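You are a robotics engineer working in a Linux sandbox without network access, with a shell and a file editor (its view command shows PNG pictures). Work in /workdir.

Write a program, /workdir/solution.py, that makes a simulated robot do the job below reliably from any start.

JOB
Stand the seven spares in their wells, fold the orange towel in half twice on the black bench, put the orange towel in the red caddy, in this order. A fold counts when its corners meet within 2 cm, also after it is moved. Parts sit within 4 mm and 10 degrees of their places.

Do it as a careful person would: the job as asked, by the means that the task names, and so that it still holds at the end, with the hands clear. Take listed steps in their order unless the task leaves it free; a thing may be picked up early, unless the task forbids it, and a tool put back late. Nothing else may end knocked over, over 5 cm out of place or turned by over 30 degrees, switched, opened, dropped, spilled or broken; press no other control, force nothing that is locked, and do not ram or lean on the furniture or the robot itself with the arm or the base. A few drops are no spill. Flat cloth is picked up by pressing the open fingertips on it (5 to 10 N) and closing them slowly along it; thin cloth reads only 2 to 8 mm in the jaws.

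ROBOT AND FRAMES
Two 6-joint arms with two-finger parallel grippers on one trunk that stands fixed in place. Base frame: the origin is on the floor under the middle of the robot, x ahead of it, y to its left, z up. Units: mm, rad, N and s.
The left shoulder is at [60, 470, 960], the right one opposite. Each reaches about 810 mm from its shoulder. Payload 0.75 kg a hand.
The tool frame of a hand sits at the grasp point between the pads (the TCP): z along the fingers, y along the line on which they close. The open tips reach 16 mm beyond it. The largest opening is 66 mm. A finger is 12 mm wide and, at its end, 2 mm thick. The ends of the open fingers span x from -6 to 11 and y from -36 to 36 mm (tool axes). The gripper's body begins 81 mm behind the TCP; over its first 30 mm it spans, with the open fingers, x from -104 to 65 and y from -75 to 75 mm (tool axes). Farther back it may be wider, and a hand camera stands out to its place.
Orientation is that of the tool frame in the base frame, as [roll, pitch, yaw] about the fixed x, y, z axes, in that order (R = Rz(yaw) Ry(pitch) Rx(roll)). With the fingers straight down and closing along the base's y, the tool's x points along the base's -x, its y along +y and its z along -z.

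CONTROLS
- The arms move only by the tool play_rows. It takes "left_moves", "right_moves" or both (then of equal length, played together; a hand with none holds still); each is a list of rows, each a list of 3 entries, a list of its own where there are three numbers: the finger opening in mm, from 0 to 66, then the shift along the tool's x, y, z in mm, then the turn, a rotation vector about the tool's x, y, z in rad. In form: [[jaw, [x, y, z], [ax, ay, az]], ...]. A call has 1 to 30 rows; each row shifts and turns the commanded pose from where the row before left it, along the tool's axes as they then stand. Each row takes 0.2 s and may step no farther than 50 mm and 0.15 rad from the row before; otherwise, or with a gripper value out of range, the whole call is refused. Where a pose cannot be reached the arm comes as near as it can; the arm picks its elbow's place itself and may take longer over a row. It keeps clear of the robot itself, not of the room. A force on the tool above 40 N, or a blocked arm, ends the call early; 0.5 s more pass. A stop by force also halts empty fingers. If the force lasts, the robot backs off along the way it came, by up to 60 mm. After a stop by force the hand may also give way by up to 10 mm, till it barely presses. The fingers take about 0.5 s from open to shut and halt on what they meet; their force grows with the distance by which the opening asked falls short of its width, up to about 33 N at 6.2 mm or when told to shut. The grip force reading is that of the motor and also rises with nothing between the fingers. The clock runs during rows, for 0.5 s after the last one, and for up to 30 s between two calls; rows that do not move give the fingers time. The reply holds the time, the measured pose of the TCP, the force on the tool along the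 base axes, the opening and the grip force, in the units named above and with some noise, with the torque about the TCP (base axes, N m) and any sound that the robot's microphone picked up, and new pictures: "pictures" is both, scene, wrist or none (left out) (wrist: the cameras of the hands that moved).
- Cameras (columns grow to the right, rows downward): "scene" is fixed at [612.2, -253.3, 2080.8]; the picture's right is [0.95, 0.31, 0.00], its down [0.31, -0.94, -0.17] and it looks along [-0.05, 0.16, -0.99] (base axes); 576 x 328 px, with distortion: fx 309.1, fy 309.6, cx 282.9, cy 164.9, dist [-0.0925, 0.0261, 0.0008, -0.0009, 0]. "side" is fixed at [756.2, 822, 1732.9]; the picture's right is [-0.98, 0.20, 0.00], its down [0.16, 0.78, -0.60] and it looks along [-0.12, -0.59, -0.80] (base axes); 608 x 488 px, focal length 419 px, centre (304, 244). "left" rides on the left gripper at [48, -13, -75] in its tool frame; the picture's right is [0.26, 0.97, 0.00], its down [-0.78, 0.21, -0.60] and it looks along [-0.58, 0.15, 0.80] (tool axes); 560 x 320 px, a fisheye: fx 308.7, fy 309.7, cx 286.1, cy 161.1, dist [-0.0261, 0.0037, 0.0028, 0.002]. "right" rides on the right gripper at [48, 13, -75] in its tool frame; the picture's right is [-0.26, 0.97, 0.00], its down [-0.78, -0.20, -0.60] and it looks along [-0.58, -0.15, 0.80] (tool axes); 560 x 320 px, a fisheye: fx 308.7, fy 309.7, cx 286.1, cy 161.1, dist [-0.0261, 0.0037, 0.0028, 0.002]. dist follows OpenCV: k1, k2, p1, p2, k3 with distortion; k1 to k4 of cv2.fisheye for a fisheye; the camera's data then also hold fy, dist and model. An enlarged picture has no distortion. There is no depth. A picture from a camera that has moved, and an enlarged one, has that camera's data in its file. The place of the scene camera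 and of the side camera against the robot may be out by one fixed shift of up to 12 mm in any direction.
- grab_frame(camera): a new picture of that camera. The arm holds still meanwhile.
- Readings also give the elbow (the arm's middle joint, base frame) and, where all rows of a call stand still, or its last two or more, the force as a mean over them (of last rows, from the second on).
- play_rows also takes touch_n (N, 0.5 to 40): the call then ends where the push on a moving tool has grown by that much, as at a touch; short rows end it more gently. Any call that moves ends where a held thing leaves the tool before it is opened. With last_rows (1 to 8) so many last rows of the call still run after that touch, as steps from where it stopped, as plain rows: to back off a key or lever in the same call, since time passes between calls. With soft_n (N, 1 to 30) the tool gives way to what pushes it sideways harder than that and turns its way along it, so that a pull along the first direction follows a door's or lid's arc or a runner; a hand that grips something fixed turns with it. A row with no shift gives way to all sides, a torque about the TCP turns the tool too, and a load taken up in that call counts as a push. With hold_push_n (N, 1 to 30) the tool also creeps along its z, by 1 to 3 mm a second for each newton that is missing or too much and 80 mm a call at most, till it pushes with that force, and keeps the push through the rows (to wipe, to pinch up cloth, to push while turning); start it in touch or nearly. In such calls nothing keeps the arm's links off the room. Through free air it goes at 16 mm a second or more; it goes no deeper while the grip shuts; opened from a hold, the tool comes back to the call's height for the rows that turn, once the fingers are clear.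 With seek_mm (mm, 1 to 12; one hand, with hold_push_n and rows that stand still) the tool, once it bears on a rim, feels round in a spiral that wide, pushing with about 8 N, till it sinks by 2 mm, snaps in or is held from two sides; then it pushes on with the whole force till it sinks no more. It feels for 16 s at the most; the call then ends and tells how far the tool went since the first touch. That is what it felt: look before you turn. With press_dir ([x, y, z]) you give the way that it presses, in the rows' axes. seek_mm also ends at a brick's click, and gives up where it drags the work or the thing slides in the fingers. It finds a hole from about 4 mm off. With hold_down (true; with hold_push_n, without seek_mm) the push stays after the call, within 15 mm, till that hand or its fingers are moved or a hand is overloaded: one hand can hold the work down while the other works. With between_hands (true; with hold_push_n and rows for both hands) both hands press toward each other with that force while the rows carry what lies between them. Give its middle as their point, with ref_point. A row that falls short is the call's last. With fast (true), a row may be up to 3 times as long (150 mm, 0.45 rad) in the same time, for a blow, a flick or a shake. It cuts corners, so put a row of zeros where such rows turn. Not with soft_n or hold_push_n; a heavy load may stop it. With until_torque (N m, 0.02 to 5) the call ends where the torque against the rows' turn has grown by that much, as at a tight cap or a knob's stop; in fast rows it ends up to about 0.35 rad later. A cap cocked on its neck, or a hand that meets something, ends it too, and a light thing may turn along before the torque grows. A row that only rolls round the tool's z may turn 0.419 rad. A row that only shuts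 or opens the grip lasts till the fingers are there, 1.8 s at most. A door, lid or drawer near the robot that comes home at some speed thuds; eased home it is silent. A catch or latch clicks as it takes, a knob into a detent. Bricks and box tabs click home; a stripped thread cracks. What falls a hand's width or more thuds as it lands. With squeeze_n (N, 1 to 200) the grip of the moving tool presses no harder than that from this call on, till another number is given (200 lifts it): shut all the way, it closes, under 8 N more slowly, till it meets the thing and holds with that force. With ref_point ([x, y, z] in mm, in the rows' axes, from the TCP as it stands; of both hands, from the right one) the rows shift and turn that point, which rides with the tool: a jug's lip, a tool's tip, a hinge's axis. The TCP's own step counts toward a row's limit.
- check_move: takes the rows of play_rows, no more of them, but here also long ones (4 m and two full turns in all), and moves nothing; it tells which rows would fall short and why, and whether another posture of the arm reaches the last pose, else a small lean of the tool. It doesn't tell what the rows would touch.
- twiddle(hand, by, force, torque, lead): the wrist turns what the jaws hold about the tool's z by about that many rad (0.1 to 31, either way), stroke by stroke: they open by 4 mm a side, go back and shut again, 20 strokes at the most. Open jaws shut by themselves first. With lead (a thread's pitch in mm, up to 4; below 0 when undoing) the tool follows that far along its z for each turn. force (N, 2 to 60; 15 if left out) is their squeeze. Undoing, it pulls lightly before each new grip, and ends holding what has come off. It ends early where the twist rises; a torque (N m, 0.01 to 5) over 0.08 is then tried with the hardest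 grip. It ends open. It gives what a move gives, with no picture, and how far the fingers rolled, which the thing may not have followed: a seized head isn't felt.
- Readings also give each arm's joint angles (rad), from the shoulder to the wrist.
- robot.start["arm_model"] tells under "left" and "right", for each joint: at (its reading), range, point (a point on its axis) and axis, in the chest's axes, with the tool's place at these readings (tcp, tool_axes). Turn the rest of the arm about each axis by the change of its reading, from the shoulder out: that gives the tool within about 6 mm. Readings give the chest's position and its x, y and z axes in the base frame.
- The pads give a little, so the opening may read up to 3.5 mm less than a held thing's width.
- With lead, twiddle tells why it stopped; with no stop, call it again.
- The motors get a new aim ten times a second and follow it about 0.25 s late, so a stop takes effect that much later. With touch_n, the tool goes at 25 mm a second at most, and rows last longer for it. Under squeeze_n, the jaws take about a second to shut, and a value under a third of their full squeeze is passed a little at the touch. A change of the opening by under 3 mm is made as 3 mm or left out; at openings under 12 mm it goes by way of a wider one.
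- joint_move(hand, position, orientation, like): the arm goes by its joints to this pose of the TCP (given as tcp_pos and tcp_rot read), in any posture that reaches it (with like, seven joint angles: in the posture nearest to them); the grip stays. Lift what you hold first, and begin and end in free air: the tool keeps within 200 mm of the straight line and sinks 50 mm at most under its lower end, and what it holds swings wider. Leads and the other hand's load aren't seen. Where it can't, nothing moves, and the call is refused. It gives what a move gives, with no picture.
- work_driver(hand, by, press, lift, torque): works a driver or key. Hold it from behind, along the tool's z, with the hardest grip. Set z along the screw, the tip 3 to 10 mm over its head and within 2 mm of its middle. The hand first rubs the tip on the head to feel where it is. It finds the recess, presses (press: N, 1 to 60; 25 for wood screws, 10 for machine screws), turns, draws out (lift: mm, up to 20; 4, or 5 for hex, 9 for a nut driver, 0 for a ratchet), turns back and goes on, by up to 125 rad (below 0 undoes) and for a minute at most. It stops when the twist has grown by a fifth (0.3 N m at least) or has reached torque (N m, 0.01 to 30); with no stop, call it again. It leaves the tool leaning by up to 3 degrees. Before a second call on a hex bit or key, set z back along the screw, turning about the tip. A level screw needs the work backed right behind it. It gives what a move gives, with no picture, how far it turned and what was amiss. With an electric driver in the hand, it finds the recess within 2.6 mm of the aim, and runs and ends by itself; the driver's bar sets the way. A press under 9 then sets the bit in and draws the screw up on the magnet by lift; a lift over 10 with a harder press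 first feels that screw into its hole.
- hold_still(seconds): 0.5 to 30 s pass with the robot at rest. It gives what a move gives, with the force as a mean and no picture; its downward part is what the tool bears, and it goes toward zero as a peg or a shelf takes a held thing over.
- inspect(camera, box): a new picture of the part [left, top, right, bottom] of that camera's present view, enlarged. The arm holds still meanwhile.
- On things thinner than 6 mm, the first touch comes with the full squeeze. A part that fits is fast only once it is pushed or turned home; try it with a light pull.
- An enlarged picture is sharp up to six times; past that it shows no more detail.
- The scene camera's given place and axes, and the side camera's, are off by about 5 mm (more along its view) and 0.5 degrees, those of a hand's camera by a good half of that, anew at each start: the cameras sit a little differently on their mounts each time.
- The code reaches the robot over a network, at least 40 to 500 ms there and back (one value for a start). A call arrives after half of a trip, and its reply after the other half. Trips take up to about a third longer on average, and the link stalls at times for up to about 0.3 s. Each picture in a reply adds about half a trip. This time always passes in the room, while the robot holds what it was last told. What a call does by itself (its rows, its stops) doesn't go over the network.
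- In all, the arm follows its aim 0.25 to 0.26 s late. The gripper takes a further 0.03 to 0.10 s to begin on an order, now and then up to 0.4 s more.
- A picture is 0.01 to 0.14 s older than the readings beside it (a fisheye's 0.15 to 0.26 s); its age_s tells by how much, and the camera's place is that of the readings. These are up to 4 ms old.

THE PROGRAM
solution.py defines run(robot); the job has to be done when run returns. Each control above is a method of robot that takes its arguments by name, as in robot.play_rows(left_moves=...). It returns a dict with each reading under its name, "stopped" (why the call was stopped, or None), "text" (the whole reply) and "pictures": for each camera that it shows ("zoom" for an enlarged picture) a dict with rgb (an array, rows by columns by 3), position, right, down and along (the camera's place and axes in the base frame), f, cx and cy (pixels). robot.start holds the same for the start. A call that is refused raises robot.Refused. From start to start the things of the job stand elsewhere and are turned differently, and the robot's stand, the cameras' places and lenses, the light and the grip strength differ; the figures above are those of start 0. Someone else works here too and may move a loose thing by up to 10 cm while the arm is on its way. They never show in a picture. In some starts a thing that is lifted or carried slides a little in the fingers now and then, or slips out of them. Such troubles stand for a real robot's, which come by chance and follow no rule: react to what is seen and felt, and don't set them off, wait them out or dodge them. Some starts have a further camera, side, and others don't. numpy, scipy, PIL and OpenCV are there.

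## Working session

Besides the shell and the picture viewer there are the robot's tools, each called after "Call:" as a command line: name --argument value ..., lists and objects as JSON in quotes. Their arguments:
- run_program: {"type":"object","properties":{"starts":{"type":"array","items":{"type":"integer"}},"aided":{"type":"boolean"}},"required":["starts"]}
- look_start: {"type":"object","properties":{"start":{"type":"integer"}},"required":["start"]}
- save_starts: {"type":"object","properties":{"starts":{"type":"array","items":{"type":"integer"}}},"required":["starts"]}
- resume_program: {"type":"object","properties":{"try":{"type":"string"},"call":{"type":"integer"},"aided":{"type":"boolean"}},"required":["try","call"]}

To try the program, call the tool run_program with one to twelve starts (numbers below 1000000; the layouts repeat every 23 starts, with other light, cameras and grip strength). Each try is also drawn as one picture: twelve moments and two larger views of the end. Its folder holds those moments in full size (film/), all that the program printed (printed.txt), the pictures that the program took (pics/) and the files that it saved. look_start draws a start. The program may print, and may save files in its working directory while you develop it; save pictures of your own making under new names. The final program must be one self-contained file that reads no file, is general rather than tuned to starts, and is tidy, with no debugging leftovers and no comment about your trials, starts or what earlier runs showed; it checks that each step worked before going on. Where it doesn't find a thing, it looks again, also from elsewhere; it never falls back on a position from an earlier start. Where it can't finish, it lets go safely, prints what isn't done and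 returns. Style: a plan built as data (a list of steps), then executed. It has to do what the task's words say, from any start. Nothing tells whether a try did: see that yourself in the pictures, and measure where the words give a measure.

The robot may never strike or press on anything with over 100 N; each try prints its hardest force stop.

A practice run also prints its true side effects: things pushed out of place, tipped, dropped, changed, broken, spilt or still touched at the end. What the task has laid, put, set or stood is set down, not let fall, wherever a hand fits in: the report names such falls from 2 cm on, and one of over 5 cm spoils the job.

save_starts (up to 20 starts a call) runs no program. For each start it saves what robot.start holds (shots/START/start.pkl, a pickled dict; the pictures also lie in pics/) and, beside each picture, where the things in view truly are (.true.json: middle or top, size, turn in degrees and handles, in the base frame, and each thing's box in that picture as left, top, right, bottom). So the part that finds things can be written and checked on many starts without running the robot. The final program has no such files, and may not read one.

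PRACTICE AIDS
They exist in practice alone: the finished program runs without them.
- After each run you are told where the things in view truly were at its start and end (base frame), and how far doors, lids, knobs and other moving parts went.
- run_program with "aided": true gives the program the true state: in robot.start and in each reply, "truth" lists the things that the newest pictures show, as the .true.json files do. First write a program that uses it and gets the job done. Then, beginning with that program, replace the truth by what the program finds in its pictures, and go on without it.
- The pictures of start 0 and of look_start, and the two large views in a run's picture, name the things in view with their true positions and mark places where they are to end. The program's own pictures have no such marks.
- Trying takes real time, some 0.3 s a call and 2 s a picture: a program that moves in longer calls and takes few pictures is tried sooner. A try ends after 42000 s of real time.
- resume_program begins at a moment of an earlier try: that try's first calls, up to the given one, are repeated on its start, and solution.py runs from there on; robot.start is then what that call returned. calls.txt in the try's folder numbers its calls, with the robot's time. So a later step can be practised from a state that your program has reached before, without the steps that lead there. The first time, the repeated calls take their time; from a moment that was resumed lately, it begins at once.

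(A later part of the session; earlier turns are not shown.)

```bash
cd /workdir; for s in 259 262 264 265 282 287 320 1079 342; do echo == $s; grep -h "REL\|slid\|stagger\|STEP.*\(fold\|match\|square\|put\)\|CHECKPOINT\|imbalance" runs/156_start$s/notes.txt | tail -n +11 | cut -c1-150; done; python3 dev/st.py 156; cat dev/st.py
```

```text
== 259
[561] CHECKPOINT 561 21s
[561] STEP fold the towel in half along its length
[570] slid (([-31.5   0.9   0. ] [-0.6 -1.4 -0.1]) ([-21.5   0.6   0. ] [1.1 1.4 0.1]))
[574] CHECKPOINT 574 smooth
[590] imbalance 2.04 3.91
[598] CHECKPOINT 598 132s
[598] STEP match the halved towel's corners
[600] REL true [-5.  0. -2. -1.] seen [0. 0. 0. 2.]
[606] slid (([-0.7 -8.9 -0. ] [-0.3  6.3  0.1]))
[610] REL true [-7.  3. -2. -4.] seen [1. 2. 0. 1.]
[617] slid (([-0.4 -5.7 -0. ] [ 0.4  5.1 -0.2]))
[621] REL true [-7.  3. -3. -4.] seen [1. 2. 0. 2.]
[627] slid (([-0.5 -6.4 -0. ] [0.4 5.2 0.3]))
[631] REL true [-8.  4. -4. -4.] seen [1. 3. 0. 1.]
[631] CHECKPOINT 631 88s
[631] STEP fold the towel in half across
[653] CHECKPOINT 653 77s
[653] STEP square the towel's corners
[655] stagger 6.50 1.30
[655] CHECKPOINT 655 2s
[655] STEP put the towel in the caddy
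[678] CHECKPOINT 678 120s
[678] STEP square the towel's corners in the caddy
[680] stagger 8.00 0.00
[680] CHECKPOINT 680 2s
[699] CHECKPOINT 699 18s
== 262
[485] CHECKPOINT 485 20s
[485] STEP fold the towel in half along its length
[496] slid (([-31.9  -2.    0. ] [ 1.9 -1.1  0.1]) ([-21.2  -1.3   0. ] [ 4.3 -0.3  0.3]))
[500] CHECKPOINT 500 smooth
[515] imbalance 5.12 7.21
[523] CHECKPOINT 523 134s
[523] STEP match the halved towel's corners
[525] REL true [-8.  1. -2. -1.] seen [1. 1. 1. 2.]
[532] slid (([-0.8 -8.3 -0. ] [-0.1  5.1  0.1]))
[536] REL true [-10.   3.  -3.  -4.] seen [2. 1. 0. 1.]
[543] slid (([-0.4 -6.4 -0. ] [0.1 5.6 0.3]))
[547] REL true [-10.   3.  -4.  -4.] seen [1. 1. 1. 2.]
[554] slid (([-0.8 -7.6 -0. ] [0.5 5.3 0.2]))
[558] REL true [-12.   5.  -5.  -5.] seen [0. 1. 0. 2.]
[565] slid (([ 0.2 -7.6 -0. ] [-0.3  5.9 -0.1]))
[569] REL true [-12.   5.  -5.  -6.] seen [0. 1. 0. 2.]
[577] slid (([ 0.2 -8.2 -0. ] [-0.8  5.7 -0.1]))
[578] CHECKPOINT 578 162s
[578] STEP fold the towel in half across
[601] CHECKPOINT 601 78s
[601] STEP square the towel's corners
[603] stagger 4.00 -2.13
[603] CHECKPOINT 603 2s
[603] STEP put the towel in the caddy
[627] CHECKPOINT 627 118s
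[627] STEP square the towel's corners in the caddy
[629] stagger 7.00 0.00
[629] CHECKPOINT 629 1s
[648] CHECKPOINT 648 20s
== 264
[523] CHECKPOINT 523 20s
[523] STEP fold the towel in half along its length
[534] slid (([-31.   -3.1   0. ] [3.2 0.1 0.2]) ([-20.  -2.   0.] [ 4.9 -0.9  0.2]))
[538] CHECKPOINT 538 smooth
[554] imbalance 1.42 5.02
[562] CHECKPOINT 562 155s
[562] STEP match the halved towel's corners
[564] REL true [-7. -2. -6.  2.] seen [0. 0. 0. 2.]
[570] slid (([-0.4 -8.9 -0. ] [-0.3  5.3  0.4]))
[574] REL true [-7. -1. -6.  0.] seen [0. 0. 0. 1.]
[582] slid (([ 0.1 -8.2 -0. ] [-0.2  5.6  0.1]))
[586] REL true [-10.   2.  -6.  -3.] seen [0. 1. 0. 1.]
[593] slid (([ 0.1 -7.  -0. ] [ 0.1  6.2 -0.3]))
[597] REL true [-10.   3.  -6.  -4.] seen [0. 1. 0. 1.]
[597] CHECKPOINT 597 93s
[597] STEP fold the towel in half across
[619] CHECKPOINT 619 73s
[619] STEP square the towel's corners
[621] stagger 11.50 5.49
[630] stagger 6.00 -3.82
[630] CHECKPOINT 630 19s
[630] STEP put the towel in the caddy
[653] CHECKPOINT 653 123s
[653] STEP square the towel's corners in the caddy
[655] stagger 4.50 0.00
[655] CHECKPOINT 655 2s
[674] CHECKPOINT 674 19s
== 265
[511] CHECKPOINT 511 21s
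[511] STEP fold the towel in half along its length
[522] slid (([-29.7   1.7   0. ] [ 1.4 -0.9  0. ]) ([-19.4   1.1   0. ] [4.7 1.  0. ]))
[526] CHECKPOINT 526 smooth
[542] imbalance -0.04 5.28
[550] CHECKPOINT 550 151s
[550] STEP match the halved towel's corners
[552] REL true [-7.  1. -1. -0.] seen [0. 1. 2. 2.]
[558] slid (([-2.8 -8.  -0. ] [ 1.2  4.5 -0.4]))
[562] REL true [-9.  3. -2. -3.] seen [0. 4. 1. 1.]
[562] CHECKPOINT 562 35s
[562] STEP fold the towel in half across
[584] CHECKPOINT 584 76s
[584] STEP square the towel's corners
[586] stagger 7.00 4.19
[586] CHECKPOINT 586 1s
[586] STEP put the towel in the caddy
[610] CHECKPOINT 610 125s
[610] STEP square the towel's corners in the caddy
[612] stagger 10.00 0.00
[612] CHECKPOINT 612 1s
[631] CHECKPOINT 631 18s
== 282
[508] CHECKPOINT 508 21s
[508] STEP fold the towel in half along its length
[519] slid (([-30.6   0.9   0. ] [ 1.4 -0.9  0.3]) ([-21.7   0.6   0. ] [-1.1  2.2  0.3]))
[523] CHECKPOINT 523 smooth
[539] imbalance 7.46 8.09
[547] CHECKPOINT 547 147s
[547] STEP match the halved towel's corners
[549] REL true [-6.  2. -2. -2.] seen [ 0.  1.  0. -1.]
[555] slid (([-0.5 -5.7 -0. ] [ 0.2  4.6 -0.1]))
[559] REL true [-6.  2. -3. -3.] seen [0. 1. 0. 0.]
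[565] slid (([-0.5 -5.7 -0. ] [0.3 4.6 0.2]))
[569] REL true [-6.  2. -3. -3.] seen [0. 1. 0. 0.]
[575] slid (([-0.5 -6.4 -0. ] [ 0.3  5.5 -0.1]))
[579] REL true [-6.  3. -4. -4.] seen [2. 1. 0. 0.]
[579] CHECKPOINT 579 98s
[579] STEP fold the towel in half across
[601] CHECKPOINT 601 80s
[601] STEP square the towel's corners
[603] stagger 10.50 2.25
[612] stagger 4.00 -5.35
[612] CHECKPOINT 612 22s
[612] STEP put the towel in the caddy
[635] CHECKPOINT 635 132s
[635] STEP square the towel's corners in the caddy
[637] stagger 4.50 0.00
[637] CHECKPOINT 637 1s
[656] CHECKPOINT 656 19s
== 287
[490] CHECKPOINT 490 23s
[490] STEP fold the towel in half along its length
[501] slid (([-30.9  -3.    0. ] [ 0.9 -1.1  0.4]) ([-20.8  -2.    0. ] [4.8 0.7 0.3]))
[505] CHECKPOINT 505 smooth
[522] imbalance 4.86 11.91
[537] slid (([-56.8  -8.5   0. ] [-0.6 -1.7  0.4]) ([-58.2  -8.7   0. ] [ 0.7 -0.6  0.5]))
[541] CHECKPOINT 541 smooth
[557] imbalance 0.47 8.69
[565] CHECKPOINT 565 268s
[565] STEP match the halved towel's corners
[567] REL true [-11.   1.  -3.   0.] seen [0. 2. 0. 0.]
[575] slid (([ 0.1 -5.1 -0. ] [1.3 5.3 0.5]))
[579] REL true [-11.   1.  -3.   0.] seen [0. 2. 0. 0.]
[579] CHECKPOINT 579 36s
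[579] STEP fold the towel in half across
[601] CHECKPOINT 601 86s
[601] STEP square the towel's corners
[603] stagger 16.00 11.99
[612] stagger 15.50 11.08
[621] stagger 14.00 9.16
[630] stagger 8.00 2.69
[630] CHECKPOINT 630 65s
[630] STEP put the towel in the caddy
[653] CHECKPOINT 653 139s
[653] STEP square the towel's corners in the caddy
[655] stagger 12.00 0.00
[655] CHECKPOINT 655 2s
[674] CHECKPOINT 674 23s
== 320
[503] CHECKPOINT 503 29s
[503] STEP fold the towel in half along its length
[514] slid (([-24.2  23.6   0. ] [ 0.3 -0.4  0.2]))
[523] slid (([-15.8  15.5   0. ] [ 2.3 -1.6  0.2]))
[528] CHECKPOINT 528 smooth
[571] CHECKPOINT 571 220s
[571] STEP match the halved towel's corners
[573] REL true [-0. 16.  1. -6.] seen [ 0. 14.  0. -3.]
[580] slid (([ 4.7  4.8 -0. ] [ 0.4 -0.2 -0. ]))
[584] REL true [ 1.  9.  1. -6.] seen [ 2.  6.  0. -1.]
[584] CHECKPOINT 584 32s
[584] STEP fold the towel in half across
[607] CHECKPOINT 607 86s
[607] STEP square the towel's corners
[609] stagger 3.00 1.54
[609] CHECKPOINT 609 2s
[609] STEP put the towel in the caddy
[633] CHECKPOINT 633 125s
[633] STEP square the towel's corners in the caddy
[635] stagger 0.50 0.00
[635] CHECKPOINT 635 2s
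[656] CHECKPOINT 656 29s
== 1079
[445] CHECKPOINT 445 160s
[445] STEP fold the towel in half along its length
[457] slid (([-26.   14.9   0. ] [1.8 1.6 1.2]))
[470] slid (([  0.1 -22.4   0. ] [ 1.4  1.1 -0.3]))
[479] slid (([  0.1 -18.    0. ] [-0.4  6.8 -0. ]))
[483] CHECKPOINT 483 smooth
[525] CHECKPOINT 525 218s
[525] STEP match the halved towel's corners
[527] REL true [ 2. 19.  6. -7.] seen [ 0. 18.  3. -1.]
[535] slid (([-11.1  -0.7  -0. ] [ 0.6  3.1 -0.4]))
[539] REL true [ 2. 12.  6. -7.] seen [4. 7. 3. 0.]
[539] CHECKPOINT 539 39s
[539] STEP fold the towel in half across
[561] CHECKPOINT 561 95s
[561] STEP square the towel's corners
[563] stagger 0.50 8.20
[563] CHECKPOINT 563 1s
[563] STEP put the towel in the caddy
[587] CHECKPOINT 587 120s
[587] STEP square the towel's corners in the caddy
[589] stagger 0.00 0.00
[589] CHECKPOINT 589 1s
[605] CHECKPOINT 605 21s
== 342
[408] CHECKPOINT 408 24s
[408] STEP fold the towel in half along its length
[420] slid (([-16.   57.8   0. ] [0.5 0.3 0.4]))
[431] slid (([ 87.6 -20.5  -0. ] [-0.1  2.1  0.5]))
[442] slid (([12.1 14.   0. ] [ 1.6 -2.7  0.3]))
[449] slid (([11.8 13.6  0. ] [ 1.6 -9.1  0.4]))
[453] CHECKPOINT 453 smooth
[493] CHECKPOINT 493 268s
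[493] STEP match the halved towel's corners
[495] REL true [-14.  24. -12. -11.] seen [14. 18.  0.  3.]
[502] slid (([-17.4  -1.4   0. ] [ 0.9  0.4 -0.9]))
[506] REL true [-23.  13. -12. -10.] seen [0. 9. 0. 3.]
[506] CHECKPOINT 506 34s
[506] STEP fold the towel in half across
156_start1079 0,-9,-11/-7,-9,2 z16 P14 D19 | sq | put | 11,-2,-4/-18,-19,-5 z13 P21 D22 | sq
156_start259 -3,-4,2/-5,-5,-2 z20 P7 D20 | sq | put | -6,-9,-2/0,-1,3 z20 P9 D20 | sq
156_start262 -1,0,6/-7,-8,-4 z18 P8 D19 | sq | put | -4,-3,3/-1,0,5 z19 P9 D20 | sq
156_start264 0,-3,8/-7,-10,-11 z17 P13 D22 | sq | 3,2,9/-7,-10,-13 z16 P16 D22 | put | 1,-1,6/-2,-3,-4 z17 P7 D18 | sq
156_start265 -1,-4,3/-4,-7,-7 z18 P9 D19 | sq | put | -3,-10,3/0,0,0 z18 P13 D18 | sq
156_start282 -1,1,12/-5,-2,-2 z24 P13 D27 | sq | 0,1,8/-5,-2,-2 z23 P8 D24 | put | -1,-4,3/-1,0,-1 z19 P7 D19 | sq
156_start287 5,-22,-3/-9,-6,-9 z18 P27 D27 | sq | 5,-20,-2/-9,-5,-9 z18 P25 D25 | 4,-20,-4/-8,-4,-9 z16 P24 D24 | 4,-7,-4/-8,-3,-8 z21 P12 D23 | put | 3,-21,-7/-1,-2,-3 z17 P24 D25 | sq
156_start320 -1,1,2/-1,1,7 z19 P9 D19 | sq | put | 19,-3,-5/26,4,8 z22 P32 D38 | sq
"""st.py first last : corner offsets (inward, aside) of corners 0,3,2 against the bottom corner 1, per TRUE line"""
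import sys,glob,re,numpy as np
for d in sorted(glob.glob('/workdir/runs/*')):
    n=int(d.split('/')[-1][:3])
    if not int(sys.argv[1])<=n<=int(sys.argv[-1]): continue
    try: T=open(d+'/notes.txt').read()
    except: continue
    out=[]
    for m in re.finditer(r'towel \[([^\]]*)\].*\n.*TRUE (.*\)\)) (0\.\d+)|STEP (sq|put)',T):
        if m[4]: out.append(m[4]); continue
        if float(m[3])>.35: continue
        o=np.array(m[1].split(),float).reshape(4,2); c=np.array(re.findall(r'-?\d+',m[2]),float).reshape(4,3)
        al=o[2]+o[3]-o[0]-o[1]; al/=np.linalg.norm(al); ac=np.array([al[1],-al[0]]); v=o.mean(0)-c[1,:2]
        M=np.array([al*np.sign(al@v),ac*np.sign(ac@v)]).T
        r=(c[[0,3,2],:2]-c[1,:2])@M; D=np.linalg.norm(c[:,None]-c,axis=2).max(); P=np.linalg.norm(c[:,None,:2]-c[:,:2],axis=2).max()
        s='%d,%d,%d/%d,%d,%d z%d P%d D%d'%(*np.round(r.T.ravel()),np.ptp(c[:,2]),round(P),round(D))
        if s not in out: out.append(s)
    if any('/' in s for s in out): print(d.split('/')[-1],' | '.join(out))
```

```bash
cd /workdir; cat src/38_cloth.py; cat src/80_scene.py
```

```text
# ---------------------------------------------------------------- the bench and the towel in pictures

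BENCH_SIZE = np.array([680.0, 1180.0])
CLOTH = 4.0  # what a layer adds to the height
WHITES = ((0.78, 0.9), (0.92, 0.97))  # the exposures from which on a pixel is white cloth: on a dull and on a shining bench


class Plan:
    """A level grid of points, to see a picture as if from straight above."""

    def __init__(self, frame, half, step):
        self.frame, self.step, self.low = frame, step, -np.array(half, float)
        x, y = np.meshgrid(*[np.arange(-h, h + step / 2, step) for h in half])
        self.points = frame(np.dstack([x, y, 0 * x]))

    def of(self, view, image):
        pixels = view.pixels(self.points)
        return (sample(image, pixels).T * in_sight(view, pixels, 1).T).T

    def place(self, cells):
        cells = np.reshape(cells, (-1, 2))
        return self.frame(np.column_stack([cells * self.step + self.low, np.zeros(len(cells))]))

    def at(self, image, points):
        return sample(image, (self.frame.inverse()(points)[None, :, :2] - self.low) / self.step)[0]

    def disc(self, radius):
        size = 2 * int(radius / self.step) + 1
        return cv2.getStructuringElement(cv2.MORPH_ELLIPSE, (size, size))


class Outline:
    """Four corners, counterclockwise from the near right one; the long sides are the near and the far one."""

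    def __init__(self, corners):
        self.corners = np.array(corners, float)
        self.middle = self.corners.mean(axis=0)
        a, b, c, d = self.corners
        self.along = unit(c + d - a - b)
        self.across = np.cross(self.along, UP)
        self.length = float((c + d - a - b) @ self.along / 2)
        self.widths = np.array([b - a, c - d]) @ self.across

    @classmethod
    def rectangle(cls, frame, size):
        return cls(frame(np.column_stack([-CORNER_SIGNS * size / 2, np.zeros(4)])))

    @classmethod
    def around(cls, points, away):
        """The least rectangle round the points, with its near side opposite to the direction away."""
        middle, sides, angle = cv2.minAreaRect(points[:, :2].astype(np.float32))
        across = level(math.radians(angle + 90 * (sides[0] > sides[1])))
        frame = Pose(at_height(middle, points[0, 2]), about_z(heading(across * np.sign(across @ away))))
        return cls.rectangle(frame, sorted(sides))

    def sides(self):
        return zip(self.corners, np.roll(self.corners, -1, axis=0))

    def depth(self, points):
        """How far inside the points lie; negative outside."""
        inward = np.cross(UP, unit(np.roll(self.corners, -1, axis=0) - self.corners))
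        return np.min(np.asarray(points) @ inward.T - np.sum(self.corners * inward, axis=1), axis=-1)


def largest_blob(mask):
    _, labels, stats, _ = cv2.connectedComponentsWithStats(mask.astype(np.uint8), connectivity=4)
    return labels == 1 + (np.argmax(stats[1:, cv2.CC_STAT_AREA]) if len(stats) > 1 else 0)


@per_view
def exposure(view):
    """The picture's red and green, as parts of the most that it shows of each."""
    return view.rgb[..., :2] / np.maximum(np.percentile(view.rgb[::3, ::3, :2], 99.8, axis=(0, 1)), 210).astype(np.float32)


@per_view
def orangeness(view):
    """How much of each pixel is the towel's orange, which glare makes a pale yellow, from 0 to 1."""
    r, g, b = np.moveaxis(balanced(view) + 0.12, -1, 0)
    hue, glaring = (g - b) / np.maximum(r - b, 1e-3), exposure(view) > 0.92
    return (ramp((g - b) / g * (1 + 0.6 * glaring.all(axis=2)), 0.06, 0.2) * ramp(hue, 0.22, 0.34)
            * np.maximum(ramp(hue, 0.9, 0.75), glaring[..., 0]))


@per_view
def clothness(view, white=WHITES[0]):
    """How much of each pixel is the towel, be it orange, or white by a stripe or by glare."""
    return np.maximum(orangeness(view), ramp(exposure(view).min(axis=2), *white))


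def spot_bench(view, caddy, stand):
    """The bench's top: the rectangle of its size, with the caddy on it, whose sides lie best on edges off the robot's stand."""
    light = np.log(view.rgb.astype(np.float32) + 20)
    plain = cv2.erode((redness(view.rgb) < 0.5).astype(np.float32), np.ones((3, 3)), borderValue=0)
    best = (-np.inf, None)
    for angle in np.radians(np.arange(-20, 20.1, 0.5)):
        plan = Plan(caddy * Pose(R=about_z(angle)), BENCH_SIZE - CADDY_HALF, 5.0)
        picture, usable = plan.of(view, light), cv2.erode(plan.of(view, plain), np.ones((3, 3))) > 0.9
        steps = np.minimum(np.abs(np.gradient(picture, axis=(0, 1))).max(axis=3), 0.07) * usable * (stand.depth(plan.points) < 0)
        width, depth = (BENCH_SIZE / plan.step).astype(int)
        ends, sides = np.cumsum(steps[0] - steps[1], axis=1), np.cumsum(steps[1] - steps[0], axis=0)
        ends, sides = ends[:, width:] - ends[:, :-width], sides[depth:] - sides[:-depth]
        score = ends[depth:] + ends[:-depth] + ndimage.maximum_filter1d(sides, 13)[:, width:] + sides[:, :-width]
        corner = np.unravel_index(np.argmax(score), score.shape)[::-1]
        middle = plan.place(corner + BENCH_SIZE / 2 / plan.step)[0]
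        best = max(best, (score.max(), Pose(middle, plan.frame.R)), key=lambda b: b[0])
    return Outline.rectangle(best[1], BENCH_SIZE)


def cloth_side(view, start, end, thickness, reach, whites=WHITES):
    """The towel's border near the line from start to end, with the cloth to its left: its two ends, or None."""
    along, middle = unit(end - start), (start + end) / 2
    outward = np.cross(along, UP)
    height = thickness if (view.pose.p - middle) @ outward < 0 else min(thickness / 3, 5)
    plan = Plan(Pose(middle + UP * height, about_z(heading(outward))), (reach + 4, length(end - start) / 2), 0.5)
    sums = np.cumsum(cv2.blur(plan.of(view, 2 * clothness(view, whites[0]) - 1), (1, 5))[::4], axis=1)
    step = (2 * sums[:, 8:-8] - sums[:, :-16] - sums[:, 16:]) / 16
    clear = step.max(axis=1) >= np.clip(np.percentile(step.max(axis=1), 65), 0.53, 0.62)
    stations, offsets = np.linspace(0, 1, len(step))[clear], np.argmax(step, axis=1)[clear] * 0.5 - reach
    if clear.mean() < 0.25:
        return cloth_side(view, start, end, thickness, reach, whites[1:]) if whites[1:] else None
    line = np.array([0, np.median(offsets)])
    for width in (8, 4, 2, 2):
        line = np.polyfit(stations, offsets, 1, w=1 / (1 + ((offsets - np.polyval(line, stations)) / width) ** 2))
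    return start + outward * line[1], end + outward * line.sum()


def crossing(first, second):
    (a, b), (c, d) = first, second
    return a + (b - a) * np.cross(c - a, d - c)[2] / np.cross(b - a, d - c)[2]


def spot_towel(view, bench):
    """The outline of the towel, open or folded, in an overview; None if there is none."""
    plan = Plan(Pose(bench.middle + 5 * UP, about_z(heading(bench.across))), BENCH_SIZE / 2 + 60, 2.0)
    bright, on_bench = balanced(view)[..., 0] > 1.15, bench.depth(plan.points) > -20
    orange, cloth = (cv2.medianBlur((plan.of(view, image * bright) * on_bench > 0.5).astype(np.uint8), 5)
                     for image in (orangeness(view), clothness(view)))
    solid = cv2.morphologyEx(cloth & cv2.dilate(orange, plan.disc(24)), cv2.MORPH_CLOSE, plan.disc(16))
    body = largest_blob(cv2.morphologyEx(solid, cv2.MORPH_OPEN, plan.disc(40)))
    if not body.any() or not solid[body].all():
        return None
    rough = Outline.around(plan.place(np.argwhere(body)[:, ::-1]) - 5 * UP, bench.across + 0.3 * bench.along)
    outline = rough
    for reach in (45, 12):
        sides = [(a + 10 * unit(b - a), b - 10 * unit(b - a)) for a, b in outline.sides()]
        sides = [cloth_side(view, *side, 4e5 / (rough.length * rough.widths[0]), reach) or side for side in sides]
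        outline = Outline([crossing(sides[i - 1], sides[i]) for i in range(4)])
    inside, cloth = outline.depth(plan.points) * view.holds(view.pixels(plan.points), 4), largest_blob(solid & cloth | body)
    outline.misfit = float(np.sum(cloth & (inside < -6)) + np.sum(~cloth & (inside > 6))) * plan.step ** 2
    outline.view, outline.spots = view, plan.points[cloth] - 5 * UP
    return outline


def border_and_stripe(view, corner, inward, aside, thickness):
    """How far inward from a corner of the outline the cloth begins, and how far the top layer's first stripe lies."""
    depths = np.arange(-30, 120, 0.5)
    grid = corner + depths[:, None] * inward + np.arange(14, 38, 2)[:, None, None] * aside
    orange = np.median(sample(orangeness(view), view.pixels(grid + UP * 0.6 * thickness)), axis=0)
    pale = np.median(sample(view.rgb[..., 2], view.pixels(grid + UP * 1.2 * thickness)), axis=0)
    border = depths[np.argmin(np.cumsum(orange - 0.5)[depths < 30])]
    band = -ndimage.gaussian_filter1d(pale, 18, order=2) * (np.abs(depths - border - 65) < 35)
    return float(border), float(depths[np.argmax(band)])


def uncovered(view, corner, inward, aside):
    """How far aside from a corner of the halved towel the upper layer begins, as a step in the shading tells."""
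    ways = np.arange(3, 50, 0.5)
    grid = corner + ways[:, None] * aside + np.arange(12, 34)[:, None, None] * inward + UP * 2 * CLOTH
    light = sample(np.log(view.rgb.astype(np.float32) + 10).sum(axis=2), view.pixels(grid))
    steps = np.abs(np.median(ndimage.gaussian_filter1d(light, 2, axis=1, order=1, mode="nearest"), axis=0))
    note("uncovered", ways[np.argmax(steps)], steps.max() * 100, np.median(steps) * 100)
    return float(ways[np.argmax(steps)] - ways[0]) if steps.max() > 0.02 else 0.0


def roughness(towel, points):
    """How much the shading tells of wrinkles round these points of the open towel."""
    view, plan = towel.view, Plan(Pose(towel.middle + 4 * UP, about_z(heading(towel.across))), (150, 225), 2.0)
    plain = cv2.erode((plan.of(view, orangeness(view)) > 0.9).astype(np.float32), plan.disc(6))
    light = plan.of(view, np.log(view.rgb[..., :2].mean(axis=2, dtype=np.float32) + 10))
    fine, broad = (cv2.GaussianBlur(light * plain, (0, 0), blur) / (cv2.GaussianBlur(plain, (0, 0), blur) + 1e-6)
                   for blur in (2, 7))
    shade = cv2.GaussianBlur(np.abs(fine - broad) * plain, (0, 0), 3)
    return plan.at(cv2.GaussianBlur(cv2.dilate(shade, plan.disc(24)), (0, 0), 4), points) / np.percentile(shade, 99.5)


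# ---------------------------------------------------------------- the workplace

class Workplace:
    """What is known of the bench and the things on it."""

    def __init__(self, robot):
        self.rig = Rig(robot)
        self.survey, self.arms = self.rig.survey, self.rig.arms
        self.stand = Outline.rectangle(Pose(), 2 * (self.arms[0].link.shoulder + STAND)[:2] + [0, 110])
        self.caddy_key = self.top = self.towel = None
        self.spares, self.seated = {}, set()
        self.verified = set()  # the spares that were told from the others from close by
        self.misses, self.bad_spots = [], []
        self.hop = self.held = self.as_taken = None
        self.attempt, self.dice = 0, np.random.default_rng(0)
        self.pinch_trim = collections.Counter()  # how far beyond the towel's middle line each hand aims
        self.turned_corners = False  # whether a lone hand has begun to halve the towel
        self.hems = None  # how far from the towel's left and right end its first stripe lies
        self.lower_end = None  # where the lower layers of the twice folded towel end

    @property
    def bench(self):
        return self.survey.bench

    @property
    def caddy(self):
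        return self.survey.landmark(self.caddy_key)

    @property
    def one_handed(self):
        return len(self.arms) == 1

    def dither(self, size):
        """Nothing at a step's first try, and something of about this size at later ones, so that they differ."""
        return self.dice.uniform(-size, size) * min(self.attempt, 3)


def caddy_corners(pose):
    return pose(np.column_stack([CORNER_SIGNS * CADDY_HALF, np.full(4, CADDY_RIM / 2)]))


def find_caddy(work):
    """Finds the caddy, and by it the bench's height, from overhead."""
    rig = work.rig
    for _ in range(3):
        rig.park(*rig.arms)
        for rough in spot_caddy(rig.look())[:3]:
            view = rig.zoom(caddy_corners(rough), margin=30)
            ray = np.append(unit(rough.p - view.pose.p), np.zeros(3))
            fit = fit_caddy(view, rough, np.column_stack([loose(6, 6, 0, 0.01, 0.03), 40 * ray]))
            if fit.score > 0.45 - 0.02 * len(work.seated):
                work.caddy_key = work.survey.new_landmark(fit.pose)
                work.survey.add(work.caddy_key, fit)
                return
    raise Unfinished("the red caddy was not found")


def check_caddy(work):
    """Looks from overhead whether the caddy is still in its place, and finds it anew if not."""
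    work.rig.park(*work.rig.arms)
    fit = Fit(work.rig.zoom(caddy_corners(work.caddy), margin=30), caddy_edges, work.caddy, loose(3, 3, spin=0.01))
    if fit.score < 0.25 or fit.strain > 1.5:
        note("caddy moved", fit.score, fit.strain)
        find_caddy(work)


def find_bench(work):
    """Finds the bench's top, which arms reach it, and the towel on it."""
    work.top = spot_bench(work.rig.look(), work.caddy, work.stand)
    work.arms = [arm for arm in work.rig.arms if work.top.depth(arm.link.shoulder) > -600]
    find_towel(work)


def find_towel(work):
    """Finds the towel's outline from overhead."""
    rig = work.rig
    for _ in range(3):
        rig.park(*rig.arms)
        work.top = Outline([at_height(corner, work.bench) for corner in work.top.corners])
        rough = spot_towel(rig.look(), work.top)
        if rough:
            work.towel = spot_towel(rig.zoom(rough.corners, margin=60), work.top) or rough
            tag(what="towel", corners=work.towel.corners)
            note("towel", work.towel.corners[:, :2].ravel(), work.towel.length, work.towel.widths, work.towel.misfit)
            return
    raise Unfinished("the orange towel was not found")


def sight_caddy(work, view):
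    """Fits the caddy in a picture and, where that works, improves the calibration by it."""
    fit = fit_caddy(view, work.caddy, work.survey.freedom(view, work.caddy.p, work.caddy_key))
    good = fit.score > 0.45 - 0.02 * len(work.seated) and fit.share > 0.12 and fit.strain < 6
    note("caddy", view.source[0], fit.score, fit.share, fit.strain, good)
    if good:
        work.survey.add(work.caddy_key, fit)
    return good


def aimed(arm, eye, target, roll=0.0):
    """The tool pose that puts the hand's camera at eye with the target showing between the fingertips."""
    sight = arm.mount.R @ unit([0.0, -0.2, 1.0])
    wanted = unit(target - eye)
    R = hand_axes(heading(wanted))
    axis = np.cross(R @ sight, wanted)
    R = turn(wanted * roll) @ turn(unit(axis) * math.asin(length(axis))) @ R
    return Pose(eye - R @ arm.mount.p, R)


def calibration_pose(work, arm, target, steepest):
    """The reachable view of a target that tells most about the arm, or else the one that looks down most steeply."""
    survey, bearing = work.survey, heading(target - arm.link.shoulder)
    best = (-np.inf, None)
    for swing, radius, height, roll in itertools.product(
            (-0.9, -0.45, 0, 0.45, 0.9), (220, 330, 440, 540), (230, 320, 410), (-0.7, 0, 0.7)):
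        eye = at_height(arm.link.shoulder + radius * level(bearing + swing), work.bench + height)
        pose = aimed(arm, eye, target, roll)
        steepness = height / length(target - eye)
        if arm.ease(pose) < 0.1 or steepness < 0.38 or not in_free_air(work, arm, pose):
            continue
        slope = survey.slope((arm.name, arm.link.inverse(pose), arm.mount), eye)[:, :survey.blocks["mount", "scene"].start]
        spread = slope @ survey.spread[:slope.shape[1], :slope.shape[1]] @ slope.T
        gain = np.linalg.slogdet(spread + survey.JITTER)[1] - length(target - eye) / 500
        best = max(best, (min(steepness, 0.85) - abs(roll) - abs(swing) if steepest else gain, pose), key=lambda b: b[0])
    return best[1]


def in_free_air(work, arm, pose):
    """Whether a hand at this pose is well clear of the bench's things, the robot's stand and the other arm's rest."""
    others = [other.rest_pose().p for other in work.rig.arms if other is not arm]
    over_stand = pose.p[0] < 260 and abs(pose.p[1]) < 700
    return (pose.p[2] > work.bench + (200 if over_stand else 145) and length((pose.p - others[0])[:2]) > 330
            and length((pose.p - arm.link.shoulder)[:2]) > 200)


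def calibrate(work, arm, count=6):
    """Looks at the caddy from several sides to learn the arm's joint offsets and its camera's mount."""
    rig, views, good = work.rig, [], 0
    while good < count and len(views) < count + 4:
        target = work.caddy([0, 60 - 7 * len(views), RACK_TOP])
        with contextlib.suppress(Mishap):
            rig.swing(arm, calibration_pose(work, arm, target, steepest=not views), rest=2)
        far = length(arm.pose.p - target) > 400
        views.append(rig.zoom(caddy_corners(work.caddy), arm, 40 if good else 90) if far else rig.look(arm))
        good += sight_caddy(work, views[-1])
    if sum(sight_caddy(work, work.survey.withdraw(view)) for view in views) < 4:
        raise Mishap(f"the {arm.name} hand's camera can't make out the caddy")


def calibrate_arms(work):
    check_caddy(work)
    for arm in sorted(work.arms, key=lambda arm: arm.radius(work.caddy.p)):
        calibrate(work, arm)
        work.rig.park(arm)
```

```bash
cd /workdir; tail -n 42 runs/156_start342/notes.txt | cut -c1-220; ls runs/156_start342 runs/156_start342/film; grep -n "STAND" src/*.py; cat src/50_kinematics.py
```

```text
[599] MISHAP fold the towel in half across the arm did not follow (fold_across:2679 line:1392 follow:1386 play:1361)
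[604] towel [503.7 268.9 592.1 355.5 307.7 635.8 213.  556.6] 404.17 [123.8 122.9] 624.00
[604] TRUE ((498 280 1) (495 272 7) (218 551 6) (219 566 1)) 0.48 gaps (9 15 393 400 390 403)
[606] end left [207.4 560.6 315.6 622.6] [ -5.6   4.    7.9 -13.2]
[610] scoop down [-0.3  0.  -3.4]
[611] entered [-1.5  6.2 -0.5]
[612] scoop in [-9.8  2.2  0.7]
[613] dragged 0.28
[614] clamped [-1.1  2.4  0.8] 4.80
[615] STOPPED the arm did not follow (4.80)
[615] MISHAP fold the towel in half across the arm did not follow (fold_across:2679 line:1392 follow:1386 play:1361)
[620] towel [499.6 270.6 590.2 356.9 304.4 639.5 213.5 558.7] 403.89 [125.1 121.5] 616.00
[620] TRUE ((496 281 1) (491 274 7) (217 556 6) (218 568 1)) 0.49 gaps (9 12 393 400 392 401)
[622] end left [208.5 563.6 314.2 625.3] [ -5.    4.9   9.8 -14.2]
[626] scoop down [ 0.9 -1.4 -3.7]
[627] entered [ 0.7  1.5 -0.1]
[628] scoop in [ 0.3 -2.1  1.2]
[629] dragged 0.98
[630] clamped [ 0.3 -1.9 -3.2] 4.80
[631] STOPPED the arm did not follow (4.80)
[631] MISHAP fold the towel in half across the arm did not follow (fold_across:2679 line:1392 follow:1386 play:1361)
[636] towel [499.2 271.6 589.6 357.5 302.9 640.6 214.  557.6] 403.41 [124.7 121.5] 612.00
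[636] TRUE ((496 281 1) (491 274 8) (216 556 6) (217 567 1)) 0.48 gaps (9 11 394 400 392 401)
[638] end left [208.2 563.4 314.6 624.6] [ -5.8   5.8  11.8 -16. ]
[642] scoop down [ 0.8  1.5 -3.5]
[643] entered [ 1.2  0.7 -0.1]
[644] scoop in [ 0.2 -0.5  3.3]
[645] dragged -0.42
[646] clamped [ 2.  -1.4 -1. ] 4.80
[647] STOPPED the arm did not follow (4.80)
[647] MISHAP fold the towel in half across the arm did not follow (fold_across:2679 line:1392 follow:1386 play:1361)
[652] towel [487.3 281.1 581.  365.  291.  651.7 207.5 566.2] 403.66 [125.6 119.5] 680.00
[652] TRUE ((489 286 1) (479 284 9) (208 568 5) (212 573 1)) 0.48 gaps (10 6 393 399 398 393)
[654] end left [207.9 567.5 286.7 628.1] [  0.5   1.3  -4.3 -23.6]
[658] scoop down [ 0.3  0.4 -3.7]
[659] entered [ 0.2  0.7 -0.3]
[660] scoop in [-8.7  1.8  1.6]
[661] dragged 0.44
[662] clamped [-1.2  1.   2.5] 4.60
[663] STOPPED the arm did not follow (4.60)
[663] MISHAP fold the towel in half across the arm did not follow (fold_across:2679 line:1392 follow:1386 play:1361)
[663] UNFINISHED it went wrong 10 times
runs/156_start342:
calls.txt
ck105.pkl
ck171.pkl
ck20.pkl
ck207.pkl
ck272.pkl
ck3.pkl
ck307.pkl
ck343.pkl
ck392.pkl
ck408.pkl
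ck453.pkl
ck493.pkl
ck506.pkl
ck6.pkl
film
film.png
log.pkl
notes.txt
pics
printed.txt
solution.py

runs/156_start342/film:
00_0s.png
01_38s.png
02_173s.png
03_262s.png
04_390s.png
05_535s.png
06_785s.png
07_895s.png
08_1001s.png
09_1069s.png
10_1292s.png
11_1394s.png
src/80_scene.py:9:        self.stand = Outline.rectangle(Pose(), 2 * (self.arms[0].link.shoulder + STAND)[:2] + [0, 110])
src/84_hops.py:5:STAND = np.array([130.0, 145.0, -122.0])  # the front, side and top of the robot's stand, from a shoulder
src/84_hops.py:21:    stand = np.max((corners - arm.link.shoulder) * [1, np.sign(arm.link.shoulder[1]), 1] - STAND, axis=1)
src/90_towel.py:53:        off_stand = np.linalg.norm(np.maximum(np.abs(rim + shift) - np.abs(arm.link.shoulder) - STAND, 0)[:, :2], axis=1)
# ---------------------------------------------------------------- arm kinematics

class Linkage:
    """The geometry of one arm: waist, shoulder, elbow and a three-axis wrist."""

    def __init__(self, model, chest):
        joints = [i for i, (low, high) in enumerate(model["range"]) if high > low]
        undo, points, axes = Pose(chest), [], []
        for i in joints:
            point, axis = np.array(model["point"][i]), unit(model["axis"][i])
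            points.append(undo(point))
            axes.append(np.round(undo.R @ axis))
            back = turn(-axis * model["at"][i])
            undo = undo * Pose(point - back @ point, back)
        self.points = np.array(points)
        self.signs, self.axes = np.sum(axes, axis=1), np.abs(axes)
        self.limits = np.sort(np.array(model["range"])[joints] * self.signs[:, None])
        self.tcp = undo(model["tcp"])
        self.shoulder = self.points[1]
        self.upper = self.points[2] - self.points[1]
        self.fore = length(self.points[4] - self.points[2])
        self.hand = length(self.tcp - self.points[4])
        self.span = length(self.upper) + self.fore

    def chain(self, q):
        """The tool's pose, and each joint's place and axis, at these joint angles."""
        pose, points, axes = Pose(), [], []
        for point, axis, angle in zip(self.points, self.axes, q):
            points.append(pose(point))
            axes.append(pose.R @ axis)
            R = turn(axis * angle)
            pose = pose * Pose(point - R @ point, R)
        return pose * Pose(self.tcp), np.array(points), np.array(axes)

    def forward(self, q):
        return self.chain(q)[0]

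    def jacobian(self, q, point=None):
        pose, points, axes = self.chain(q)
        return np.vstack([np.cross(axes, (pose.p if point is None else point) - points).T, axes.T])

    def inverse(self, pose):
        """Joint angles for a tool pose, with the elbow up and the wrist bent downward."""
        wrist = pose.p - self.hand * pose.R[:, 2] - self.shoulder
        upper, slant = length(self.upper), math.atan2(self.upper[0], self.upper[2])
        far = float(np.clip(length(wrist), 60.0, self.span - 2))
        bend = math.acos((far ** 2 - upper ** 2 - self.fore ** 2) / (2 * upper * self.fore))
        lift = math.atan2(self.fore * math.sin(bend), upper + self.fore * math.cos(bend))
        waist, elbow = heading(wrist), bend + slant
        shoulder = math.atan2(length(wrist[:2]), wrist[2]) - lift - slant
        W = (about_z(waist) @ turn([0, shoulder + elbow, 0])).T @ pose.R
        return np.array([waist, shoulder, elbow, math.atan2(W[1, 2], W[0, 2]),
                         math.acos(np.clip(W[2, 2], -1, 1)), math.atan2(W[2, 1], -W[2, 0])])

    def ease(self, pose):
        """How far the pose is from the limits of the arm, in rad; negative where it can't be held well."""
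        q = self.inverse(pose)
        stretch = (self.span - 8 - length(pose.p - self.hand * pose.R[:, 2] - self.shoulder)) / 100
        return float(min(np.min(q - self.limits[:, 0]) - 0.12, np.min(self.limits[:, 1] - q) - 0.12,
                         q[4] - 0.2, 1.9 - abs(q[3]), stretch))
```

```bash
cd /workdir; cat src/84_hops.py; cat w.sh m.sh; grep -n "mismatch\|uncovered" runs/156_start342/notes.txt
```

```text
# ---------------------------------------------------------------- planning how to carry a spare

FINGER_GAP = 8.0
LEAST_EASE = -0.06  # a pose this close to the arm's limits is a last resort
STAND = np.array([130.0, 145.0, -122.0])  # the front, side and top of the robot's stand, from a shoulder
Hop = collections.namedtuple("Hop", "cost arm name grasp start goal")


def obstacles(work, but=None):
    """Points on the caddy and on the spares."""
    rack = [(x, y, RACK_TOP) for x in np.arange(-165, 166, 7.5) for y in np.arange(RACK_EDGE, CADDY_HALF[1], 7.5)]
    corners = np.column_stack([CORNER_SIGNS * CADDY_HALF, np.full(4, CADDY_RIM)])
    rim = [line_edge(corners[i - 1], corners[i], 6)[0] for i in range(4)]
    things = [pose(SPARES[name].spots[0]) for name, pose in work.spares.items() if name != but]
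    return np.concatenate([work.caddy(np.concatenate([rack, *rim]))] + things)


def clearance(work, arm, tool, boxes, points):
    """How far a hand at this pose stays from the points, the bench, the towel's wrinkles and the robot's stand."""
    corners = tool(box_corners(boxes))
    stand = np.max((corners - arm.link.shoulder) * [1, np.sign(arm.link.shoulder[1]), 1] - STAND, axis=1)
    near = np.all((points > corners.min(axis=0) - 25) & (points < corners.max(axis=0) + 25), axis=1)
    height = corners[:, 2].min() - work.bench
    if height < 30 and work.towel.depth(corners[corners[:, 2] < work.bench + height + 5]).max() > -10:
        height = max(height - 10, min(height - 5, -2))
    return min(box_gap(boxes, tool.inverse()(points[near])), stand.min(), height + 3)


def width_in(shape, grasp):
    """How wide the spare is where the fingers pass it."""
    if not shape.round:
        return 2 * float(np.abs(grasp.R[:2, 1]) @ shape.half)
    return 2 * max(max(band[2:4]) for band in shape.bands if band[1] > grasp.p[2] - 17)


def jaw_for(shape, grasp):
    return min(OPEN, width_in(shape, grasp) + 2 * FINGER_GAP)


def awkwardness(work, arm, tool, boxes, points):
    """The cost of working at this pose; infinite where the arm can't take it or the hand doesn't fit."""
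    if abs(tool.R[2, 1]) > 0.3 or tool.R[2, 2] > -0.1 or arm.ease(tool) < LEAST_EASE:
        return np.inf
    ease, spin = arm.ease(tool, arm.raised(tool, 90)), arm.polar(tool)[5]
    room = clearance(work, arm, tool, boxes, points) if ease >= LEAST_EASE and abs(spin) < 2.4 else 0
    lean = math.acos(min(-tool.R[2, 2], 1)) + 2 * abs(tool.R[2, 1])
    strain = 10 * max(0.12 - ease, 0) + (5 - 300 * ease) * (ease < 0)
    return np.inf if room < 1 else strain + 0.2 * spin ** 2 + 8 / min(room, 20) + lean * (1.5 * lean + 0.5)


def twins(shape, pose, any_turn=False):
    """The poses, turned about its own axis, in which a spare looks the same."""
    count = 24 if shape.round or any_turn else 4 if shape.half[0] == shape.half[1] else 2
    return [pose * Pose(R=about_z(2 * math.pi * i / count)) for i in range(count)]


def grasps(shape, pose):
    """Ways to hold a spare that rests at this pose, as poses of the tool in the spare's axes, each with a cost."""
    upright = pose.R[2, 2] > 0.8
    pitches = [*range(0, 81, 10), 45, 55] if upright else range(-170, 181, 10)
    sides = [0] if shape.round else [side * 90 + skew for side in range(len(set(shape.half))) for skew in (0, -20, 20)]
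    holds = [(shape.grip_height if upright else shape.height * (0.6 + 0.25 * pose.R[2, 2]), 0, 0.0)]
    holds += [(shape.height - 8, 0, 2.0), (shape.height - 8, 9, 4.0), (shape.height - 7, 12, 8.0)] if upright else [
        (holds[0][0], 8, 0.5), (holds[0][0], 12, 2.5), (shape.grip_height, 8, 0.5)]
    for (height, short, cost), pitch, side in itertools.product(holds, np.radians(pitches), np.radians(sides)):
        grasp = Pose(UP * height, hand_axes(side, level(side) * pitch)) * Pose(-UP * short)
        yield grasp, cost + 10 * abs(wrap(side, math.pi / 2))


def squared(shape, grasp):
    """The grasp once the shutting fingers have turned a carton square to them."""
    return Pose(R=about_z(0 if shape.round else -wrap(heading(grasp.R[:, 1]), math.pi / 2))) * grasp


def plan_hop(work, name, goals, arms):
    """The easiest way for one of these arms to take a spare to one of these poses, or None."""
    shape, points, best = SPARES[name], obstacles(work, name), None
    starts = twins(shape, work.spares[name])
    for arm, (grasp, cost) in itertools.product(arms, grasps(shape, work.spares[name])):
        boxes, ends = hand_boxes(jaw_for(shape, grasp)), []
        for poses, hold in ((starts, grasp), (goals, squared(shape, grasp))):
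            if cost < (best.cost if best else np.inf):
                costs = [awkwardness(work, arm, pose * hold, boxes, points) for pose in poses]
                cost += min(costs)
                ends.append(poses[int(np.argmin(costs))])
        if cost < (best.cost if best else np.inf):
            best = Hop(cost, arm, name, grasp, *ends)
    return best


def free_spot(work, name, arms, radius):
    """A flat place to put a spare down, clear of the others and about this far from each of these arms."""
    places = places_in_reach(work, 8.0)
    on_towel = work.towel.depth(places)
    radii = np.array([arm.radius(places) for arm in arms])
    cost = np.max(np.abs(radii - radius) / 70 + 10 * ramp(radii, 620, 680), axis=0)
    cost += np.interp(work.top.depth(places), (25, 45, 80), (40, 4, 0)) + 6 * ramp(np.abs(on_towel), 42, 26)
    cost += 8 * ramp(Outline.rectangle(work.caddy, 2 * CADDY_HALF).depth(places), -90, -30)
    cost[on_towel > 0] += 5 * roughness(work.towel, places[on_towel > 0])
    for other, pose in work.spares.items():
        cost += 6 * (other != name) * ramp(np.linalg.norm(places - SPARES[other].middle(pose), axis=1), 150, 50)
    for spot in work.bad_spots:
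        cost += 2 * ramp(np.linalg.norm(places - spot, axis=1), 60, 20)
    return Pose(places[np.argmin(cost)])


def hop_aside(work, name, arm, takers, radius, any_turn=False):
    """The easiest way for an arm to stand a spare on a free spot about this far from the arms that are to take it on."""
    shape, spot = SPARES[name], free_spot(work, name, takers, radius)
    return plan_hop(work, name, twins(shape, spot, True) if shape.round or any_turn else handy_turns(work, spot), [arm])


def hop_to_turn(work, name, arm):
    """The easiest way for an arm to lay a fallen spare down anew, close by and with its top not toward the arm."""
    shape, spot = SPARES[name], free_spot(work, name, [arm], 430)
    angles = heading(arm.outward(spot.p)) + np.arange(-2, 3) + work.dice.uniform(-0.2, 0.2)
    lying = [spot * Pose(R=about_z(angle)) * rest for angle in angles for rest in shape.stances["lying"]]
    return plan_hop(work, name, sum((twins(shape, goal) for goal in lying), []), [arm])


def next_hop(work, name, bearable):
    """The next carry on a spare's way to its well: into it, toward the arm that serves the rack, or to a handier stance."""
    upright, rack = work.spares[name].R[2, 2] > 0.8, rack_arm(work)
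    direct = plan_hop(work, name, twins(SPARES[name], seat_of(work.caddy, name)), work.arms) if upright else None
    if direct and direct.cost < bearable:
        return direct
    relays = [hop_aside(work, name, arm, {arm, rack}, 470 if arm is rack else 560) for arm in work.arms]
    hop = min(filter(None, relays), key=lambda hop: hop.cost + 3 * (hop.arm is not rack), default=direct)
    arms = sorted(work.arms, key=lambda arm: arm is not rack)
    for arm in arms:
        hop = hop or hop_aside(work, name, arm, [arm], 450, any_turn=True)
    for arm in arms:
        hop = hop or (None if upright else hop_to_turn(work, name, arm))
    return hop


def handy_turns(work, spot):
    """A carton's poses on a spot with a side about square to the arm that serves the rack."""
    bearing = heading(rack_arm(work).outward(spot.p))
    return [spot * Pose(R=about_z(bearing + quarter * math.pi / 2 + skew)) for quarter in range(4) for skew in (0, -0.2, 0.2)]


def rack_arm(work):
    return min(work.arms, key=lambda arm: arm.radius(work.caddy.p))


#!/bin/bash
# w.sh N pattern width : notes and shown pictures of the last N runs
cd /workdir; a=""; for d in $(ls -d runs/* | sort | tail -$1); do n=$(basename $d | cut -d_ -f1); a="$a $n:${d##*start}:0:999"; echo "== $n"; grep -E "${2:-TRUE|MISHAP|turned|pinched|CHECK|Error|reach}" $d/notes.txt | sed 's/  */ /g' | cut -c1-130; done; python3 dev/sh3.py $a show ${3:-266}
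#!/bin/bash
# m.sh N pattern : notes of the last N runs
for d in $(ls -d /workdir/runs/* | tail -$1); do echo "== $(basename $d)"; sed 's/  */ /g' $d/notes.txt | grep -E "${2:-.}" | cut -c1-${3:-150}; done
287:[495] uncovered 16.50 4.19 0.42
289:[495] uncovered 11.00 1.36 0.39
291:[495] mismatch 13.50 18.12 0.00 3.12
297:[506] uncovered 3.50 4.89 0.20
299:[506] uncovered 16.00 1.40 0.38
301:[506] mismatch 0.50 9.38 0.00 3.12
```

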